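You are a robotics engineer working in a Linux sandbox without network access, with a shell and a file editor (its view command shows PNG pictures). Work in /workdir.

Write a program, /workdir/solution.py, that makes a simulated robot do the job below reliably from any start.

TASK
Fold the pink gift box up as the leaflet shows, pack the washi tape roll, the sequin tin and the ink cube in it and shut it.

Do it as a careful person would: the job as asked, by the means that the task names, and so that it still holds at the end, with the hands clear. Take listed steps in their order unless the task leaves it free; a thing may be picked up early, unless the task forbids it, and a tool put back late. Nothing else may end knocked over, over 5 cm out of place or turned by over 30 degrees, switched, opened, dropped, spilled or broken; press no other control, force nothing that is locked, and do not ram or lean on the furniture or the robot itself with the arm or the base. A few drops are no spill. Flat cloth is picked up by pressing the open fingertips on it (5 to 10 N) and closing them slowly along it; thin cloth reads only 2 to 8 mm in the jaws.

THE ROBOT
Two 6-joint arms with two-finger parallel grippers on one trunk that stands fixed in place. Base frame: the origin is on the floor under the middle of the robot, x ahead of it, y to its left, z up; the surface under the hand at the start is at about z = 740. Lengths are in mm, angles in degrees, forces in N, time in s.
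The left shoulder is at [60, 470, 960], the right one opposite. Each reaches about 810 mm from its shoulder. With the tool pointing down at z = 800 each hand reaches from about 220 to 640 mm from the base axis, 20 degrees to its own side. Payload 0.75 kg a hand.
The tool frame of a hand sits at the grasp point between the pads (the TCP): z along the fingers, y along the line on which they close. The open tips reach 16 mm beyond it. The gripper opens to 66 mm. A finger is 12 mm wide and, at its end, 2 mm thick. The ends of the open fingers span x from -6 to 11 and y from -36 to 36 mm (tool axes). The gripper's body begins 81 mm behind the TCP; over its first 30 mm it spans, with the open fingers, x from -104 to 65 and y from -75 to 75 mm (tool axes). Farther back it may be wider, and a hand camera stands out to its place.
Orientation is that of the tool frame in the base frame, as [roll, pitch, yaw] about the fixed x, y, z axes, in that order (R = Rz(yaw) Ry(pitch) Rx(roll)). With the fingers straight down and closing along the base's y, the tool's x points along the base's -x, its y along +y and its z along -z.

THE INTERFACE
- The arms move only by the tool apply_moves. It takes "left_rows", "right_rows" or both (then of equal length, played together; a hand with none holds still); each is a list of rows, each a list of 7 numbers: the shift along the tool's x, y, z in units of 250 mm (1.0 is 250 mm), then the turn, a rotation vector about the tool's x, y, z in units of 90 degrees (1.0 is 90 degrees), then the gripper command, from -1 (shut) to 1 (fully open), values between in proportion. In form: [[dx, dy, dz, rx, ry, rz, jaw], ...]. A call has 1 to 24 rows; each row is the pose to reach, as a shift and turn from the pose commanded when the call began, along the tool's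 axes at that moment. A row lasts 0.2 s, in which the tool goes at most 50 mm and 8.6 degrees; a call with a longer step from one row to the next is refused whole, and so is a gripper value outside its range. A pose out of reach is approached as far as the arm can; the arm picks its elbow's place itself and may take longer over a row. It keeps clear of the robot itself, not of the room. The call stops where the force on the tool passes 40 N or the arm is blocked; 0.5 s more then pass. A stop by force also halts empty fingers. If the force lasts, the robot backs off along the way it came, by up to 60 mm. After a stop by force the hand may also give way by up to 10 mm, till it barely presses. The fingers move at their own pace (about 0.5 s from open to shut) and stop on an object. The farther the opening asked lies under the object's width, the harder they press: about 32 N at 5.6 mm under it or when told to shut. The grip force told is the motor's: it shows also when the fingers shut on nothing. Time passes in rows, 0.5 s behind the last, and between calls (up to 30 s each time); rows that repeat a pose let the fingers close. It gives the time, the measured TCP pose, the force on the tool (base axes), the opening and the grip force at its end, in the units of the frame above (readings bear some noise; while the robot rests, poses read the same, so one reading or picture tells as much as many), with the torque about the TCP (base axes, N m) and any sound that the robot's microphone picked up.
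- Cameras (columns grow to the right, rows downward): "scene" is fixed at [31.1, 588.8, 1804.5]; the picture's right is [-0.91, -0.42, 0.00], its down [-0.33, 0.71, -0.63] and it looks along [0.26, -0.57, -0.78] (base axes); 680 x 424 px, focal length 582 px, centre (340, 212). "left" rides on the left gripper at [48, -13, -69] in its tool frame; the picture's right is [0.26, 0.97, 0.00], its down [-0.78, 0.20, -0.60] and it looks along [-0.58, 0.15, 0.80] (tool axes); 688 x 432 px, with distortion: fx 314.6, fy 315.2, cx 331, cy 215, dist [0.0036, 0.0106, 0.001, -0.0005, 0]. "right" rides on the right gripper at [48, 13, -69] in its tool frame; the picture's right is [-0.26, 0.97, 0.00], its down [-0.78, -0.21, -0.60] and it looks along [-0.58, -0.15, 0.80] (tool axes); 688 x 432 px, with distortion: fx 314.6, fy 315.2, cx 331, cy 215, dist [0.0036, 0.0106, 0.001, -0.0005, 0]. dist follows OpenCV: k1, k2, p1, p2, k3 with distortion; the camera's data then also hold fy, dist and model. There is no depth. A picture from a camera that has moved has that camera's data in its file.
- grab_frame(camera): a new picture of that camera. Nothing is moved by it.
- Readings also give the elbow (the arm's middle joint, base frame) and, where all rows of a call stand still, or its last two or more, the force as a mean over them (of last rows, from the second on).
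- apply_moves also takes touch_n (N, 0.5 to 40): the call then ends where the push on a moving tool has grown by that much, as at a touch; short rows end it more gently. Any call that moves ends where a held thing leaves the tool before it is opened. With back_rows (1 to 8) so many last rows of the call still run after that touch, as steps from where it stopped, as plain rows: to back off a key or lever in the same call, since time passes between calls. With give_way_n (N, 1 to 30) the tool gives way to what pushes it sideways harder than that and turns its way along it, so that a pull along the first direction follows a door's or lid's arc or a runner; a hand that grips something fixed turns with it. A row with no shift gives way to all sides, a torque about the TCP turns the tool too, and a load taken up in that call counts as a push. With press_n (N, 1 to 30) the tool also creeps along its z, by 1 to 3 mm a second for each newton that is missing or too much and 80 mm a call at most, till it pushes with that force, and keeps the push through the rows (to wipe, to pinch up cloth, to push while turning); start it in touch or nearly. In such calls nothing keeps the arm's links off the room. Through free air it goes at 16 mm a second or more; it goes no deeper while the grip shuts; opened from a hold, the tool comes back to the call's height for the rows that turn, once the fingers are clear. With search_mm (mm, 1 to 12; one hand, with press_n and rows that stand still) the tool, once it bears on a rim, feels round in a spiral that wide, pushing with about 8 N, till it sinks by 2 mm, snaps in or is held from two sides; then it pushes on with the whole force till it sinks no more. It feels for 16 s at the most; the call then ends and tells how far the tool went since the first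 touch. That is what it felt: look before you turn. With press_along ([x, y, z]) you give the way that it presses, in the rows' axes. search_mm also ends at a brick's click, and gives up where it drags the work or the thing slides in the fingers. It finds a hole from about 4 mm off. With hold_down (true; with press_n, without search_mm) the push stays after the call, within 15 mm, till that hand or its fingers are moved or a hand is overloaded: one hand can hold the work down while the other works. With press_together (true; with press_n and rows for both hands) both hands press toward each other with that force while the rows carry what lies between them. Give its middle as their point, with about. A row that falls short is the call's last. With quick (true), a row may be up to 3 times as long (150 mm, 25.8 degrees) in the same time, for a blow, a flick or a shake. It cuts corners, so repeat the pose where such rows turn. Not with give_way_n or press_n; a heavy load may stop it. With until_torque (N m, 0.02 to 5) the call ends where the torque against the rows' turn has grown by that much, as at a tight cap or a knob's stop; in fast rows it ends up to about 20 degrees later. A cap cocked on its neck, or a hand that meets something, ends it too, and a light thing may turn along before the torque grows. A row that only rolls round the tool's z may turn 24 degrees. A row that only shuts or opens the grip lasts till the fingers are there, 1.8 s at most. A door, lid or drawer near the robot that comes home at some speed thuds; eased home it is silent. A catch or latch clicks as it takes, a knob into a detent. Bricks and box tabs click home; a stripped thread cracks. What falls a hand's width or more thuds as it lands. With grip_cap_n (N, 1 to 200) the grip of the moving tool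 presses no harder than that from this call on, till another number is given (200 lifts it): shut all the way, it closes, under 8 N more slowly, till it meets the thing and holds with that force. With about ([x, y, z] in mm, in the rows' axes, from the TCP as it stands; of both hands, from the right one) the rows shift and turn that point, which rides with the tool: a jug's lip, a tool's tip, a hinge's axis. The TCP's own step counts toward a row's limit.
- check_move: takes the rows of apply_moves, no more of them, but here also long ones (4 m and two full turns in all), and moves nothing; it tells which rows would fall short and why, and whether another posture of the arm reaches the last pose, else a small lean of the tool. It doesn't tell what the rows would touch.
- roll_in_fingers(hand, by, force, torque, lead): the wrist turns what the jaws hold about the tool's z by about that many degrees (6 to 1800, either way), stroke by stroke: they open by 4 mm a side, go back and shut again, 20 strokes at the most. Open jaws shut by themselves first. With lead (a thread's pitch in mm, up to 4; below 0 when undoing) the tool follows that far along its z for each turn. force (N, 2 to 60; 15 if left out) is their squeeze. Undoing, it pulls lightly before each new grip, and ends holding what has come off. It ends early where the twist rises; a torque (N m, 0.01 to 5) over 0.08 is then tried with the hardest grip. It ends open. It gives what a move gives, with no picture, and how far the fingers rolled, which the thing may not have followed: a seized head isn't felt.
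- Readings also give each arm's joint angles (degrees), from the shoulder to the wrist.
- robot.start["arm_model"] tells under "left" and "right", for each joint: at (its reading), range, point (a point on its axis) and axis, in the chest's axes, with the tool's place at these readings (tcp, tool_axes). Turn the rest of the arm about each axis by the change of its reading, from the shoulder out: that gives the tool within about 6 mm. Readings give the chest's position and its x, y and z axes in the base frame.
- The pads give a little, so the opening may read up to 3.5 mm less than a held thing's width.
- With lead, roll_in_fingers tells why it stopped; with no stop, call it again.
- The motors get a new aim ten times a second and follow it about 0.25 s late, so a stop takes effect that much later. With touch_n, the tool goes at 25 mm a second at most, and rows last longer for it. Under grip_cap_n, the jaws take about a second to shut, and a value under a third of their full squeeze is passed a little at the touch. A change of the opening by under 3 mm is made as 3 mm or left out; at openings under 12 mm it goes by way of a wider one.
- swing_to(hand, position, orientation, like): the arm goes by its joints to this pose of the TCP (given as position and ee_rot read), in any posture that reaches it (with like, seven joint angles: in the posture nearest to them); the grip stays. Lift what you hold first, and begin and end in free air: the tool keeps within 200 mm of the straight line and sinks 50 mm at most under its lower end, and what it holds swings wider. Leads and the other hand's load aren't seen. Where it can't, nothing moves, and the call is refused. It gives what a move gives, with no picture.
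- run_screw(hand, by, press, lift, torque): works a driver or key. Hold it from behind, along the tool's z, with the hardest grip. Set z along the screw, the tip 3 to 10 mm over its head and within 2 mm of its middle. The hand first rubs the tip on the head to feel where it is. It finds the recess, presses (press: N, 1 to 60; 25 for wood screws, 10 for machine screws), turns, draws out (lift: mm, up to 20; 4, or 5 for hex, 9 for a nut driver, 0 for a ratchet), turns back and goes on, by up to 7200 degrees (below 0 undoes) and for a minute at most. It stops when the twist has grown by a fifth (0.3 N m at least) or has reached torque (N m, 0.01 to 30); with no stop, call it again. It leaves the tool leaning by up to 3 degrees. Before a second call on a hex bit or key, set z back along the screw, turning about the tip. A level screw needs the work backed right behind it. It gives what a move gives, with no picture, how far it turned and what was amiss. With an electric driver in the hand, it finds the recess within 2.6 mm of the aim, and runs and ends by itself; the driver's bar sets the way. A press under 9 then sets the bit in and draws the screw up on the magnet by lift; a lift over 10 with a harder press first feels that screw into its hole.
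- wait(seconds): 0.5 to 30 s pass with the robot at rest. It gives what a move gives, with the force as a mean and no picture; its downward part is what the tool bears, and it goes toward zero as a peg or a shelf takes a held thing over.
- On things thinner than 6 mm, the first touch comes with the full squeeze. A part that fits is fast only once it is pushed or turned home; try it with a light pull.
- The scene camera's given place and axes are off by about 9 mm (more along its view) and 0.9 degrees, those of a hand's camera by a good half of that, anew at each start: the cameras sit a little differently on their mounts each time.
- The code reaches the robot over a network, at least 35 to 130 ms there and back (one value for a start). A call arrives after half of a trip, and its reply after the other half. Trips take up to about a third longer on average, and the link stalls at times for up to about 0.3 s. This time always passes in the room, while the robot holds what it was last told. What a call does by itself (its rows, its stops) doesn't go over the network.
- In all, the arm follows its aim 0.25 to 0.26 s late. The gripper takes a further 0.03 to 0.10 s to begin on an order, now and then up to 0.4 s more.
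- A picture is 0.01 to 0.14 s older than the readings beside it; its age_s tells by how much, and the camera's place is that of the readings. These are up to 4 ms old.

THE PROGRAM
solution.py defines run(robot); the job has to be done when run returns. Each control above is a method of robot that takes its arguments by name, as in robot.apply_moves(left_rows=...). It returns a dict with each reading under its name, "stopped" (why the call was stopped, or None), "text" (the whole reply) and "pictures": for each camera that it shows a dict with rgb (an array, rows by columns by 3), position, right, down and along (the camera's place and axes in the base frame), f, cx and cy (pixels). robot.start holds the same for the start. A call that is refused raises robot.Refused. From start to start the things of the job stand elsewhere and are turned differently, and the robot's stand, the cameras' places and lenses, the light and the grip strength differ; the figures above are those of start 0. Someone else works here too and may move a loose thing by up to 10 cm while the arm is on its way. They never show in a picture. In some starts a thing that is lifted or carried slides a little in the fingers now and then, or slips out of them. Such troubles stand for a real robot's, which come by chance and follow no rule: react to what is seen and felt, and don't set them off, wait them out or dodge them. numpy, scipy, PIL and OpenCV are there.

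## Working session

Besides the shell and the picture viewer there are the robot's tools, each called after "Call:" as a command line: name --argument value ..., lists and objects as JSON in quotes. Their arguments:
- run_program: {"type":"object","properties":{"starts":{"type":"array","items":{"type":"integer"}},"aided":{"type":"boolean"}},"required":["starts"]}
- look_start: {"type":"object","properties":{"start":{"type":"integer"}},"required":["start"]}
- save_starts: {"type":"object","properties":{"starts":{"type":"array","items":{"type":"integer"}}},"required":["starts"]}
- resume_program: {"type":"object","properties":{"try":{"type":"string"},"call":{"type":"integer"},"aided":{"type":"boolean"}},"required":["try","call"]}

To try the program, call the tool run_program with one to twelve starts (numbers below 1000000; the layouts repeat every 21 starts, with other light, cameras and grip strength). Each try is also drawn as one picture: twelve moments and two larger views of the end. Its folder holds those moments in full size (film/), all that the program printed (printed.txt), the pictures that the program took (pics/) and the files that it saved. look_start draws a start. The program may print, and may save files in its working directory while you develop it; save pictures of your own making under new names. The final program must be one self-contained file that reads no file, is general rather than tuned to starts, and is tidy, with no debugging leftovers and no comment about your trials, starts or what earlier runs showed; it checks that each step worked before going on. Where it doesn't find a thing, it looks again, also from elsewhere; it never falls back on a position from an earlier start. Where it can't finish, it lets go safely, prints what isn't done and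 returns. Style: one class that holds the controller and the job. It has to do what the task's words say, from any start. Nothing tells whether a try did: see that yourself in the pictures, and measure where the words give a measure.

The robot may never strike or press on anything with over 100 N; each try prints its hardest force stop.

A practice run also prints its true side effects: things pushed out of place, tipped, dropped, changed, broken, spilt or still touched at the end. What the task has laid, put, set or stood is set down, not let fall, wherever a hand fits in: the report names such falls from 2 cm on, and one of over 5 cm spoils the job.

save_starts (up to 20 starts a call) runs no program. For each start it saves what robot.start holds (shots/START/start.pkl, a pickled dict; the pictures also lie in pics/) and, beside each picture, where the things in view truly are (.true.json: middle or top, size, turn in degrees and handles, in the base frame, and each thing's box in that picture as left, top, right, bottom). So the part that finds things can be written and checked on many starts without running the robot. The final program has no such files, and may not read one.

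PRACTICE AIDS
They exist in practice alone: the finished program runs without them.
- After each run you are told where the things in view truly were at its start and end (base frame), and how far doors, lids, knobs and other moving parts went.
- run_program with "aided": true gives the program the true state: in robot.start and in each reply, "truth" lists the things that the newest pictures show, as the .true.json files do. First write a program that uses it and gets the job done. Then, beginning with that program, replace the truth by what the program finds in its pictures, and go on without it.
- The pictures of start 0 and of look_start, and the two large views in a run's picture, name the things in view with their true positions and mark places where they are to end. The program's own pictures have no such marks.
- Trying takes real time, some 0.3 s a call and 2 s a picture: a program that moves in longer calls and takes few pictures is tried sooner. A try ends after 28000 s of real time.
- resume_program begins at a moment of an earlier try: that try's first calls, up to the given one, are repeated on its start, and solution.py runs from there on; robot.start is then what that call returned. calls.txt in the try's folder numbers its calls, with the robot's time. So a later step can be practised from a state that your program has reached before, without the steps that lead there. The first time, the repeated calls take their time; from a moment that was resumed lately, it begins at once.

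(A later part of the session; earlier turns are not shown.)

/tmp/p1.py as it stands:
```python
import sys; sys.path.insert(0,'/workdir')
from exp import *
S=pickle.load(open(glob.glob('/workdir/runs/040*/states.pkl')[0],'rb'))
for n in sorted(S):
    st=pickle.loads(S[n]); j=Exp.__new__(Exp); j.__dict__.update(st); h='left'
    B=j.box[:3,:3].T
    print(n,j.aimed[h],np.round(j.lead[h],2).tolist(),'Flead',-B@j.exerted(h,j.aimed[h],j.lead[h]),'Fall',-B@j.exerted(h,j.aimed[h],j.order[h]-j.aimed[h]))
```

```bash
cd /workdir && cat p1.py
```

```text
"""Folds the pink gift box, packs the tape roll, the tin and the ink cube in it and shuts it.

The hand cameras are calibrated on the flat blank. From then on the robot fits a model
of the folded card to new pictures after every step and takes the first step of the
leaflet that the pictures show to be unfinished. Lengths are in mm, angles in degrees.
"""
import re
from collections import Counter, namedtuple

import cv2
import numpy as np
from scipy.ndimage import map_coordinates
from scipy.optimize import least_squares
from scipy.spatial.transform import Rotation

HANDS = ("left", "right")
OTHER = {"left": "right", "right": "left"}
SIGN = {"left": 1, "right": -1}
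X, Y, Z = np.eye(3)
TABLE_Z = 740.0

# ---------------------------------------------------------------- poses


def sin(degrees):
    return np.sin(np.radians(degrees))


def cos(degrees):
    return np.cos(np.radians(degrees))


def unit(v):
    v = np.asarray(v, float)
    return v / np.maximum(np.linalg.norm(v, axis=-1, keepdims=True), 1e-9)


def rot(axis, degrees=1.0):
    """Rotation about an axis, or by a rotation vector in degrees."""
    return cv2.Rodrigues(np.radians(np.asarray(axis, float) * degrees))[0]


def rotvec(R):
    return Rotation.from_matrix(R).as_rotvec(degrees=True)


def pose(p=(0, 0, 0), R=np.eye(3)):
    T = np.eye(4)
    T[:3, :3], T[:3, 3] = R, p
    return T


def inv(T):
    return pose(-T[:3, :3].T @ T[:3, 3], T[:3, :3].T)


def apply(T, points):
    return np.asarray(points, float) @ T[:3, :3].T + T[:3, 3]


def turn_about(point, axis, degrees):
    R = rot(axis, degrees)
    return pose(point - R @ point, R)


def shifted(T, shift):
    return pose(shift) @ T


def backed(T, distance):
    """A tool pose drawn back along the fingers."""
    return T @ pose((0, 0, -distance))


def nudged(T, change):
    """A pose shifted and turned in place by a 6-vector."""
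    return pose(T[:3, 3] + change[:3], rot(change[3:6]) @ T[:3, :3])


def blend(A, B, u):
    R = A[:3, :3] @ rot(rotvec(A[:3, :3].T @ B[:3, :3]) * u)
    return pose(A[:3, 3] + (B[:3, 3] - A[:3, 3]) * u, R)


def gap(A, B):
    """Distance and angle between two poses."""
    return np.linalg.norm(A[:3, 3] - B[:3, 3]), np.linalg.norm(rotvec(A[:3, :3].T @ B[:3, :3]))


def on_table(x, y, yaw):
    return pose((x, y, TABLE_Z), rot(Z, yaw))


def place_of(T):
    return np.r_[T[:2, 3], rotvec(T[:3, :3])[2]]


# ---------------------------------------------------------------- arms and hands

JOINTS = [0, 1, 3, 4, 5, 6]
STICTION = np.array([0.13, 0.8, 0.45, 0.2, 0.2, 0.2])  # how far a joint rests short of its order
STIFFNESS = np.array([90, 265, 227, 25, 37, 20.0])  # N m per radian
TIP = 16.3
FULL_GRIP = {"grip_cap_n": 200}
MOUNT = {
    "left": pose((47.7, -12.5, -70.2), np.transpose(
        [(.2556, .9668, .0005), (-.7757, .2056, -.5967), (-.5770, .1521, .8025)])),
    "right": pose((47.7, 12.7, -69.0), np.transpose(
        [(-.2571, .9664, 0), (-.7757, -.2063, -.5964), (-.5764, -.1533, .8027)])),
}

# A point of a path: the tool's pose (or joint angles to swing to), the force to exert there,
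# the opening, and the least and most that the motors are to press down.
Stop = namedtuple("Stop", "pose load jaw firm", defaults=((), None, None))


def arm_chain(start, hand):
    model = start["arm_model"][hand]
    chest = pose(start["chest position"], np.array(start["chest axes"]).T)
    tool = Rotation.from_matrix(np.array(model["tool_axes"]).T).as_matrix()
    limits = np.array(model["range"])[JOINTS] + [3, -3]
    limits[2, 0] = 19.0
    return dict(at=np.array(model["at"])[JOINTS], limits=limits,
                points=apply(chest, np.array(model["point"])[JOINTS]),
                axes=unit(np.array(model["axis"])[JOINTS] @ chest[:3, :3].T),
                tool=chest @ pose(model["tcp"], tool))


def forward(chain, q):
    """The tool's pose and its Jacobian (mm and rad, per rad) at joint angles q."""
    T, points, axes = np.eye(4), [], []
    for point, axis, angle in zip(chain["points"], chain["axes"], q - chain["at"]):
        points.append(apply(T, point))
        axes.append(T[:3, :3] @ axis)
        T = T @ turn_about(point, axis, angle)
    T = T @ chain["tool"]
    return T, np.vstack([np.cross(axes, T[:3, 3] - points).T, np.transpose(axes)])


def inverse(chain, goal, q):
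    """Joint angles near q for a tool pose, and by how much they miss it."""
    weight = np.array([1, 1, 1, 200, 200, 200.0])
    for _ in range(60):
        T, J = forward(chain, q)
        error = np.r_[goal[:3, 3] - T[:3, 3], np.radians(rotvec(goal[:3, :3] @ T[:3, :3].T))] * weight
        if np.linalg.norm(error) < 0.02:
            break
        J = J * weight[:, None]
        step = np.degrees(np.linalg.solve(J.T @ J + 9 * np.eye(6), J.T @ error))
        q = np.clip(q + step * min(1, 15 / np.abs(step).max()), *chain["limits"].T)
    return q, np.linalg.norm(error)


def aim(heading, lean, roll=0.0):
    """Fingers down, leaned towards a heading; at roll 0 the camera trails."""
    return rot(Z, heading) @ rot(Y, -lean) @ np.diag([-1.0, 1, -1]) @ rot(Z, roll)


def tool_axes(fingers, closing, back):
    """The tool's axes from where the fingers point and close; the camera is on the side of back."""
    z = unit(fingers)
    x = unit(np.cross(closing, z))
    x = x if x @ back > 0 else -x
    return np.transpose([x, np.cross(z, x), z])


def placed(R, on_tool, point):
    """The tool pose that brings a point of the tool to a point."""
    return pose(np.asarray(point, float) - R @ on_tool, R)


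def finger_at(R, point, side=0.0):
    """The tool pose that puts a fingertip, so far off the tool's middle, at a point."""
    return placed(R, (3, side, TIP), point)


def viewpoint(hand, target, R, distance):
    """The tool pose that shows a target in the part of the picture that the fingers leave clear."""
    return placed(R, MOUNT[hand][:3, 3] + distance * unit([-0.36, 0.1 * SIGN[hand], 0.93]), target)


def finger_points(sides=(-1, 1)):
    """Points on the shut fingers, or on one, in the tool frame; the first is the middle of the tips."""
    return np.array([(3, 0, TIP)] + [
        (x, side * y, TIP - u) for u in range(0, 40, 2) for side in sides
        for x in (-2 - 0.19 * u, 8.1 + 0.21 * u) for y in (0.3, 1.6 + 0.43 * u)])


def finger_outline(opening):
    """Points, directions and outward normals of the fingers' outline near the tips."""
    points, along, outward = [], [], []
    for s in (-1, 1):
        y = s * (opening / 2 + 0.3)
        for u in np.arange(2.0, 24, 2):
            points += [(-2 - 0.19 * u, y, TIP - u), (8.1 + 0.21 * u, y + s * (1.3 + 0.43 * u), TIP - u)]
            along += [(-0.19, 0, -1), (0.21, s * 0.43, -1)]
            outward += [-X, X]
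        for x in np.linspace(0, 6, 8):
            points.append((x, y, TIP))
            along.append(X)
            outward.append(Z)
    return np.array(points), np.array(along), np.array(outward)


def hand_spheres(hand, opening):
    """Spheres (x, y, z, radius) that fill out a gripper in its tool frame; twelve are the fingers."""
    fingers = [(3, side * (opening / 2 + 0.8 + 0.215 * u), TIP - u, 4 + 0.2 * u)
               for side in (-1, 1) for u in (4, 13, 24, 38, 56, 80)]
    return np.array(fingers + [(5, y, -104, 29) for y in (-34, 0, 34)] + [
        (-78, 0, -108, 31), (-45, 0, -108, 31), (50, MOUNT[hand][1, 3], -83, 20),
        (0, 0, -150, 36), (0, 0, -200, 40)])


def room_distance(points):
    """How far points are from the robot's platform, the leaflet's place and the things on the right."""
    x, y, z = points.T
    height = z - TABLE_Z
    return np.min([np.hypot(np.maximum(x - 205, 0), np.maximum(height - 90, 0)),
                   0.87 * (600 + 0.57 * height - x),
                   np.hypot(np.maximum(y + 240, 0), np.maximum(height - 24, 0)),
                   np.hypot(np.maximum(y + 400, 0), np.maximum(height - 75, 0)),
                   np.linalg.norm(np.maximum([560 - x, y + 390, height - 185], 0), axis=0)], 0)


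# ---------------------------------------------------------------- the box
# Box frame: origin on the table under the middle of the floor, y towards the
# front wall, x towards the far side wall.

CARD = 3.0


def both_halves(half):
    return half + [(-x, y) for x, y in half[::-1]]


def box_panels():
    """name: (parent, point on the crease, crease axis, flat outline)."""
    panels = {
        "floor": (None, None, None, both_halves([(81.5, -71.5), (81.5, 71.5)])),
        "front": ("floor", (0, 71.5), X, both_halves([(83, 71.5), (83, 116.8)])),
        "rim": ("front", (0, 116.8), X, both_halves([(79, 116.8), (79, 123.3)])),
        "inner": ("rim", (0, 123.3), X, both_halves(
            [(79, 123.3), (76.7, 166.3), (64, 166.3), (62, 168.8), (28, 168.8), (26, 166.3)])),
        "back": ("floor", (0, -71.5), -X, both_halves([(81.5, -116.6), (81.5, -71.5)])),
        "lid": ("back", (0, -116.6), -X, both_halves([(77.8, -249.8), (77.8, -116.6)])),
        "flap": ("lid", (0, -249.8), -X, both_halves([(60.5, -285.5), (72.5, -249.8)])),
    }
    for side, s in (("far", 1), ("near", -1)):
        for name, parent, point, axis, outline in (
            ("side", "floor", (81.5, 0), -s * Y,
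             [(81.5, -68.2), (126.6, -68.2), (126.6, 68.2), (81.5, 68.2)]),
            ("front ear", side + " side", (0, 68.2), X,
             [(85.5, 68.2), (124.6, 68.2), (124.6, 106.8), (115.6, 126.8), (85.5, 126.8)]),
            ("back ear", side + " side", (0, -68.2), -X,
             [(85.5, -120), (114.5, -120), (124.6, -101), (124.6, -68.2), (85.5, -68.2)]),
            ("wing", "lid", (77.1, 0), -s * Y,
             [(77.1, -243), (114, -228.5), (114, -165), (106.5, -148.5), (98, -136), (86.5, -125.8),
              (77.1, -122.5)]),
        ):
            panels[side + " " + name] = (parent, (s * point[0], point[1]), axis,
                                         [(s * x, y) for x, y in outline][::s])
    return panels


def half_planes(outline):
    """The sides of an outline's convex hull, as rows (a, b, c) with a x + b y + c > 0 outside."""
    hull = cv2.convexHull(np.float32(outline))[:, 0].astype(float)
    out = unit(np.roll(hull, -1, 0) - hull) @ [[0, -1], [1, 0]]
    return np.resize(np.c_[out, -(hull * out).sum(1)], (7, 3))


PANELS = box_panels()
NAMES = list(PANELS)
CREASES = NAMES[1:]
FLAT = dict.fromkeys(CREASES, 0.0)
BOUNDS = np.array([half_planes(panel[3]) for panel in PANELS.values()])
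CORNERS = [np.c_[panel[3], np.full(len(panel[3]), CARD / 2)] for panel in PANELS.values()]


def beyond(name, points):
    """How far points of the flat blank lie outside a panel."""
    bounds = BOUNDS[NAMES.index(name)]
    return (points[..., :2] @ bounds[:, :2].T + bounds[:, 2]).max(-1)


def panel_poses(angles):
    """For each panel, the map from the flat blank into the folded box frame."""
    poses = {"floor": np.eye(4)}
    for name in CREASES:
        parent, point, axis, _ = PANELS[name]
        poses[name] = poses[parent] @ turn_about(np.r_[point, CARD / 2], axis, angles[name])
    return poses


def stacked(angles):
    return np.array(list(panel_poses(angles).values()))


def card_distance(poses, points):
    """How far points in the box frame are from the card."""
    nearest = np.full(len(points), np.inf)
    for name, T in poses.items():
        local = apply(inv(T), points)
        over = np.abs(local[:, 2] - CARD / 2) - CARD / 2
        nearest = np.minimum(nearest, np.hypot(np.maximum(beyond(name, local), 0), np.maximum(over, 0)))
    return nearest


def sprung_back(top):
    """The angle at which a crease rests after it was held at an angle."""
    return 0.655 * (top - 11)


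def outline_points(step=4.0):
    """Points on the panels' rims: their panel, place, direction, and whether on a crease."""
    samples = []
    for index, (name, corners) in enumerate(zip(NAMES, CORNERS)):
        parent = PANELS[name][0]
        kin = [n for n, panel in PANELS.items() if panel[0] == name or n == parent]
        for a, b in zip(corners, np.roll(corners, -1, 0)):
            along = unit(b - a)
            for u in np.arange(2.5, np.linalg.norm(b - a) - 2, step):
                joined = [n for n in kin if beyond(n, a + along * u + np.cross(along, Z)) <= 0]
                if parent not in joined:
                    samples.append((index, a + along * u, along, bool(joined)))
    return [np.array(column) for column in zip(*samples)]


OUTLINE = outline_points()

# ---------------------------------------------------------------- pictures


def project(lens, local):
    depth = np.maximum(local[..., 2], 1e-3)
    x, y = np.clip(local[..., 0] / depth, -4, 4), np.clip(local[..., 1] / depth, -4, 4)
    k1, k2, p1, p2, _ = lens.get("dist", np.zeros(5))
    r = x * x + y * y
    grow = 1 + k1 * r + k2 * r * r
    u = x * grow + 2 * p1 * x * y + p2 * (r + 2 * x * x)
    v = y * grow + 2 * p2 * x * y + p1 * (r + 2 * y * y)
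    return np.stack([lens["f"] * u + lens["cx"], lens.get("fy", lens["f"]) * v + lens["cy"]], -1)


def sample(image, pixels):
    return map_coordinates(image, [pixels[..., 1], pixels[..., 0]], order=1, cval=np.nan)


def analyse(picture):
    """A picture with its brightness (1 is the table), its pinkness (1 is the card) and what the robot leaves shown."""
    rgb = cv2.GaussianBlur(picture["rgb"].astype(np.float32), (0, 0), 0.7)
    logs = np.log(rgb + 12)
    light = rgb.max(2) / np.percentile(rgb.mean(2), 92)
    magenta = logs @ (1, -2, 1)
    pink = (magenta - min(np.percentile(magenta[light > 0.6], 15), 0.05)) / 0.4
    plain = (light > 0.6) & (np.abs(pink) < 0.25) & (np.ptp(logs, axis=2) < 0.35)
    white = np.median(rgb[plain], 0) if plain.sum() > 500 else np.full(3, rgb.max())
    tint = rgb / white @ (1, -2, 1)
    tint /= np.median(tint[pink > 0.7]) if (pink > 0.7).sum() > 500 else 0.4
    dark = np.uint8((light < 0.42) & (pink < 0.85) & (logs[..., 1] - logs[..., 0] < 0.3))
    shown = 1.0 - cv2.dilate(cv2.morphologyEx(dark, cv2.MORPH_OPEN, np.ones((6, 6))), np.ones((5, 5)))
    votes = np.float32(np.clip(4 * pink - 2, -1, 1) * shown)
    return dict(picture, light=light, shown=shown, votes=votes, colour=logs - np.log(white + 12),
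                layers=np.float32(np.dstack([tint, logs.mean(2), pink, shown])),
                coarse=cv2.resize(votes, None, fx=0.5, fy=0.5, interpolation=cv2.INTER_AREA))


def softened(errors, scale):
    """Errors reshaped so that least squares on them ignores outliers."""
    return np.sign(errors) * np.sqrt(np.log1p((errors / scale) ** 2))


def peaks(strength, offsets, preferred):
    """Along each row: the offset of the most preferred peak, and its strength."""
    k = np.clip(preferred.argmax(1), 1, len(offsets) - 2)
    a, b, c = (strength[np.arange(len(k)), k + i] for i in (-1, 0, 1))
    return offsets[k] + 0.25 * np.clip((a - c) / np.minimum(a - 2 * b + c, -1e-9), -2, 2), b


def image_normals(lens, local, along, outward):
    pixels = project(lens, local)
    normals = unit(project(lens, local + 0.2 * along) - pixels) @ [[0, -1], [1, 0]]
    side = ((project(lens, local + 0.2 * outward) - pixels) * normals).sum(1)
    return pixels, normals * np.where(side < 0, -1, 1)[:, None]


def each(poses, points):
    """Each point moved by its own pose."""
    return np.einsum("nij,nj->ni", poses[:, :3, :3], points) + poses[:, :3, 3]


def card_depths(poses, rays):
    """How far along each ray from the camera each panel lies; inf where the ray misses it."""
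    back = poses[:, :3, :3].transpose(0, 2, 1)
    eye, rays = -back @ poses[:, :3, 3:], back @ rays.T
    u = (CARD / 2 - eye[:, 2]) / np.where(np.abs(rays[:, 2]) < 1e-6, 1e-6, rays[:, 2])
    outside = BOUNDS[..., :2] @ (eye[:, :2] + u[:, None] * rays[:, :2]) + BOUNDS[..., 2:]
    return np.where((u > 0) & (outside.max(1) <= 0), u, np.inf)


def card_outline(view, poses):
    """The edges that a camera sees of panels posed in its frame.

    Gives their panel, flat point, pixel and outward normal, and whether card lies beyond them.
    """
    panel, points, along, crease = OUTLINE
    R = poses[panel, :3, :3]
    rays, tangent, up = each(poses[panel], points), np.einsum("nij,nj->ni", R, along), R[:, :, 2]
    out, side = np.cross(tangent, up), unit(np.cross(tangent, rays))
    side *= np.where((side * out).sum(1) < 0, -1, 1)[:, None]
    facing, cut_shows = -(unit(rays) * up).sum(1), -(unit(rays) * out).sum(1) > 0.35
    offset = np.where(crease[:, None], side, up * np.sign(facing)[:, None] * CARD / 2)
    depths = card_depths(poses, rays + 2.5 * side)
    depths[panel, np.arange(len(panel))] = np.inf
    covered = np.isfinite(depths.min(0)) & (crease | ~cut_shows)
    keep = ((depths.min(0) > 1.02) & (card_depths(poses, rays - side).min(0) > 0.98) & (rays[:, 2] > 25)
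            & np.where(crease, ~covered, np.abs(facing) > 0.08))
    pixels, normals = image_normals(view, (rays + offset)[keep], tangent[keep], side[keep])
    return panel[keep], (points + np.einsum("nji,nj->ni", R, offset))[keep], pixels, normals, covered[keep]


def edge_profiles(view, pixels, normals, covered, offsets):
    """How much each point, moved along its normal, looks like the card's edge, and whether it is shown."""
    def layers(step):
        at = np.float32(pixels[:, None] + normals[:, None] * (offsets[:, None] + step))
        return np.moveaxis(cv2.remap(view["layers"], at, None, cv2.INTER_LINEAR), 2, 0)

    if not len(pixels):
        return np.zeros((2, 0, len(offsets)))
    inner, outer = layers(-1.5), layers(1.5)
    tint, grey, pink, _ = inner - outer
    strength = np.where(covered[:, None], np.hypot(grey / 0.25, pink / 0.35) * (outer[2] > 0.4),
                        np.minimum(tint / 0.55, 1.6 * pink + 0.3))
    shown = inner[3] * outer[3]
    return np.maximum(strength, 0) * (inner[2] > 0.4) * shown, shown


def agreement(view, poses):
    """How well the card's silhouette covers the pink, and its edges lie on edges."""
    mask = np.zeros(view["coarse"].shape, np.uint8)
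    for T, corners in zip(poses, CORNERS):
        local = apply(T, corners)
        if local[:, 2].min() > 25:
            cv2.fillPoly(mask, [np.int32((project(view, local) - 0.5) * 8)], 1, shift=4)
    strength, shown = edge_profiles(view, *card_outline(view, poses)[2:], np.array([-1.0, 1.0]))
    return (0.16 * cv2.mean(view["coarse"], mask)[0] * cv2.countNonZero(mask)
            + ((np.minimum(strength, 1).max(1) - 0.35) * shown.min(1)).sum())


Matches = namedtuple("Matches", "panel flat pixels normals sought")


def match_edges(view, poses, reach):
    """The card's edges that are found within so many pixels of their places."""
    panel, flat, pixels, normals, covered = card_outline(view, poses)
    offsets = np.arange(-reach - 0.5, reach + 0.6, 0.5)
    strength, shown = edge_profiles(view, pixels, normals, covered, offsets)
    offset, strength = peaks(strength, offsets, np.tanh(strength) * (1 - 0.3 * (offsets / reach) ** 2))
    sought = shown[:, len(offsets) // 2] > 0.9
    good = sought & (strength > 0.5)
    return Matches(panel[good], flat[good], (pixels + normals * offset[:, None])[good], normals[good],
                   sought.sum())


def misses(view, poses, found):
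    return ((project(view, each(poses[found.panel], found.flat)) - found.pixels) * found.normals).sum(1)


def find_blank(views, cameras):
    """Rough place (x, y, yaw) of the flat blank in pictures, and how well it matches."""
    cell, half, votes = 4.0, 85, 0.0
    xs, ys = np.arange(150, 750, cell), np.arange(-480, 400, cell)
    grid = np.stack(np.broadcast_arrays(xs[:, None], ys[None], TABLE_Z + CARD), -1)
    for view, camera in zip(views, cameras):
        local = apply(inv(camera), grid)
        votes = votes + np.nan_to_num(sample(view["votes"], project(view, local))) * (local[..., 2] > 25)
    votes, best = np.float32(np.clip(votes, -1, 1)), (None, -np.inf)
    for yaw in np.arange(-60, 60.1, 1.5):
        shape = np.zeros((2 * half + 1, 2 * half + 1), np.float32)
        for corners in CORNERS:
            cv2.fillPoly(shape, [np.int32(((corners @ rot(Z, yaw).T)[:, 1::-1] / cell + half) * 16)], 1.0, shift=4)
        kernel = 2 * shape - cv2.dilate(shape, np.ones((13, 13)))
        score = cv2.filter2D(votes, -1, kernel, borderType=cv2.BORDER_CONSTANT) / np.abs(kernel).sum()
        i, j = np.unravel_index(score.argmax(), score.shape)
        if score[i, j] > best[1]:
            best = (np.array([xs[i], ys[j], yaw]), score[i, j])
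    return best


def lock_on(view, camera):
    """Match the flat blank in one picture whose camera is known only roughly."""
    start, change = inv(on_table(*find_blank([view], [camera])[0])) @ camera, np.zeros(6)
    flat = stacked(FLAT)
    for reach in (20, 12, 8, 4):
        found = match_edges(view, inv(nudged(start, change)) @ flat, reach)
        change = least_squares(lambda c: np.r_[
            softened(misses(view, inv(nudged(start, c)) @ flat, found), reach / 5),
            c / [5, 5, 5, 1.5, 1.5, 1.5]], change, max_nfev=10).x
    return found


def fit_mount(hand, views):
    """The camera's shift on a hand, from the open fingers' outline, and that outline's errors for any mount."""
    lens, light = views[0], np.minimum(np.max([view["light"] for view in views], 0), 0.7)
    points, along, outward = finger_outline(np.median([view["opening"] for view in views]))
    shift = np.zeros(3)

    def errors(mount):
        return ((project(lens, apply(inv(mount), points)) - pixels) * normals).sum(1)[rise > 0.12]

    for reach in (40, 25, 12, 6, 3):
        T = inv(shifted(MOUNT[hand], shift))
        pixels, normals = image_normals(lens, apply(T, points), along @ T[:3, :3].T, outward @ T[:3, :3].T)
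        offsets = np.arange(-reach - 1.5, reach + 1.6, 0.5)
        profile = sample(light, pixels[:, None] + normals[:, None] * offsets[:, None])
        rise, offsets = np.nan_to_num(profile[:, 6:] - profile[:, :-6]), offsets[3:-3]
        offset, rise = peaks(rise, offsets, rise * (1 - 0.25 * (offsets / reach) ** 2))
        pixels = pixels + normals * offset[:, None]
        shift = least_squares(lambda s: np.r_[softened(errors(shifted(MOUNT[hand], s)), reach / 4), s / 10], shift).x
    return shift, errors


def fit_box(views, cameras, place, angles, free):
    """Fit the box's place and its creases to pictures; the free creases may stand anywhere in their ranges.

    Gives the place, the angles, and the share of the edges in view that were found.
    """
    first = np.r_[place, [angles[name] for name in CREASES]]
    spread = np.r_[30, 30, 10, [12 if name in free else 2.5 for name in CREASES]]

    def poses(x):
        folded = on_table(*x[:3]) @ stacked(dict(zip(CREASES, x[3:])))
        return [inv(camera) @ folded for camera in cameras]

    def score(x):
        return sum(map(agreement, views, poses(x))) - 2 * np.log1p(((x - first) / spread) ** 2).sum()

    def climb(x):
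        best, moves = score(x), np.vstack([np.eye(3, len(x)), -np.eye(3, len(x))])
        moves[:, 2] *= 0.4
        for step in (20, 8, 3):
            for _ in range(8):
                scores = [score(x + step * move) for move in moves]
                if max(scores) <= best:
                    break
                x, best = x + step * moves[np.argmax(scores)], max(scores)
        return x

    def scan(x):
        for name, (low, high) in free.items():
            values = np.r_[x[3 + CREASES.index(name)], np.arange(low, high, 3)]
            tries = np.tile(x, (len(values), 1))
            tries[:, 3 + CREASES.index(name)] = values
            x = max(tries, key=score)
        return x

    def refine(x, reaches):
        centre = x.copy()

        def errors(x):
            seen = np.concatenate(list(map(misses, views, poses(x), found)))
            return np.r_[softened(seen, reach / 4) / 2, (x - centre) / spread]

        for reach in reaches:
            found = [match_edges(view, seen, reach) for view, seen in zip(views, poses(x))]
            x = least_squares(errors, x, max_nfev=6).x
        return x, sum(len(f.panel) for f in found) / (sum(f.sought for f in found) + 10)

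    x, _ = refine(scan(climb(first)), (12, 6, 3))
    x, share = refine(scan(x), (6, 3, 2))
    return x[:3], dict(zip(CREASES, x[3:])), share


# ---------------------------------------------------------------- the things to pack

# Its width, whether it is square, its spot on the box's floor, and its colour as
# least differences between the logarithms of red, green and blue.
Thing = namedtuple("Thing", "width square spot colour")
THINGS = {
    "washi tape roll": Thing(49, False, (-24, -24), [((-1, 1, 0), 0.28), ((-1, 0, 1), 0.2)]),
    "sequin tin": Thing(42, False, (34, 14), [((0, 1, -1), 0.62), ((-1, 1, 0), -0.45)]),
    "ink cube": Thing(35, True, (-32, 32), [((0, -1, 1), 0.33), ((-1, 0, 1), 0.08)]),
}
THING_HEIGHT = 20.0


def thing_corners(thing):
    """The corners of a thing that stands at the origin."""
    turns = np.arange(45, 405, 90 if thing.square else 12)
    ring = np.c_[cos(turns), sin(turns)] * thing.width / (np.sqrt(2) if thing.square else 2)
    return np.array([(x, y, z) for x, y in ring for z in (1.0, THING_HEIGHT)])


def find_thing(view, camera, thing, level):
    """The place (x, y, yaw) of a thing that stands at a height over the table, or None."""
    mask = np.uint8(np.all([view["colour"] @ weights > least for weights, least in thing.colour], 0))
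    mask = cv2.morphologyEx(cv2.morphologyEx(mask, cv2.MORPH_OPEN, np.ones((2, 2))), cv2.MORPH_CLOSE, np.ones((5, 5)))
    ways = np.c_[cos(np.arange(0, 360, 15)), sin(np.arange(0, 360, 15))]
    corners, best = thing_corners(thing) + level * Z, (0.55, None)
    for contour in cv2.findContours(mask, cv2.RETR_EXTERNAL, cv2.CHAIN_APPROX_SIMPLE)[0]:
        hull = cv2.convexHull(contour)[:, 0].astype(float)
        middle = (hull.min(0) + hull.max(0)) / 2
        ray = camera[:3, :3] @ np.r_[(middle - (view["cx"], view["cy"])) / view["f"], 1]
        depth = (TABLE_Z + level + THING_HEIGHT / 2 - camera[2, 3]) / min(ray[2], -1e-3)
        if depth > 520 or not 0.5 < np.ptp(hull, axis=0).max() * depth / view["f"] / thing.width < 2.2:
            continue

        def errors(place):
            pixels = project(view, apply(inv(camera) @ on_table(*place), corners))
            return ((pixels @ ways.T).max(0) - (hull @ ways.T).max(0)) * depth / view["f"]

        for yaw in (0, 30, 60) if thing.square else (0,):
            start = np.r_[(camera[:3, 3] + depth * ray)[:2], yaw]
            place = least_squares(lambda p: np.r_[softened(errors(p), 1.5), (p - start) / 40], start).x
            error = errors(place)
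            quality = np.mean(1 / (1 + (error / (1.5 + depth / 200)) ** 2))
            if error.min() > -3 - depth / 100 and quality > best[0]:
                best = (quality, place)
    return best[1]
```

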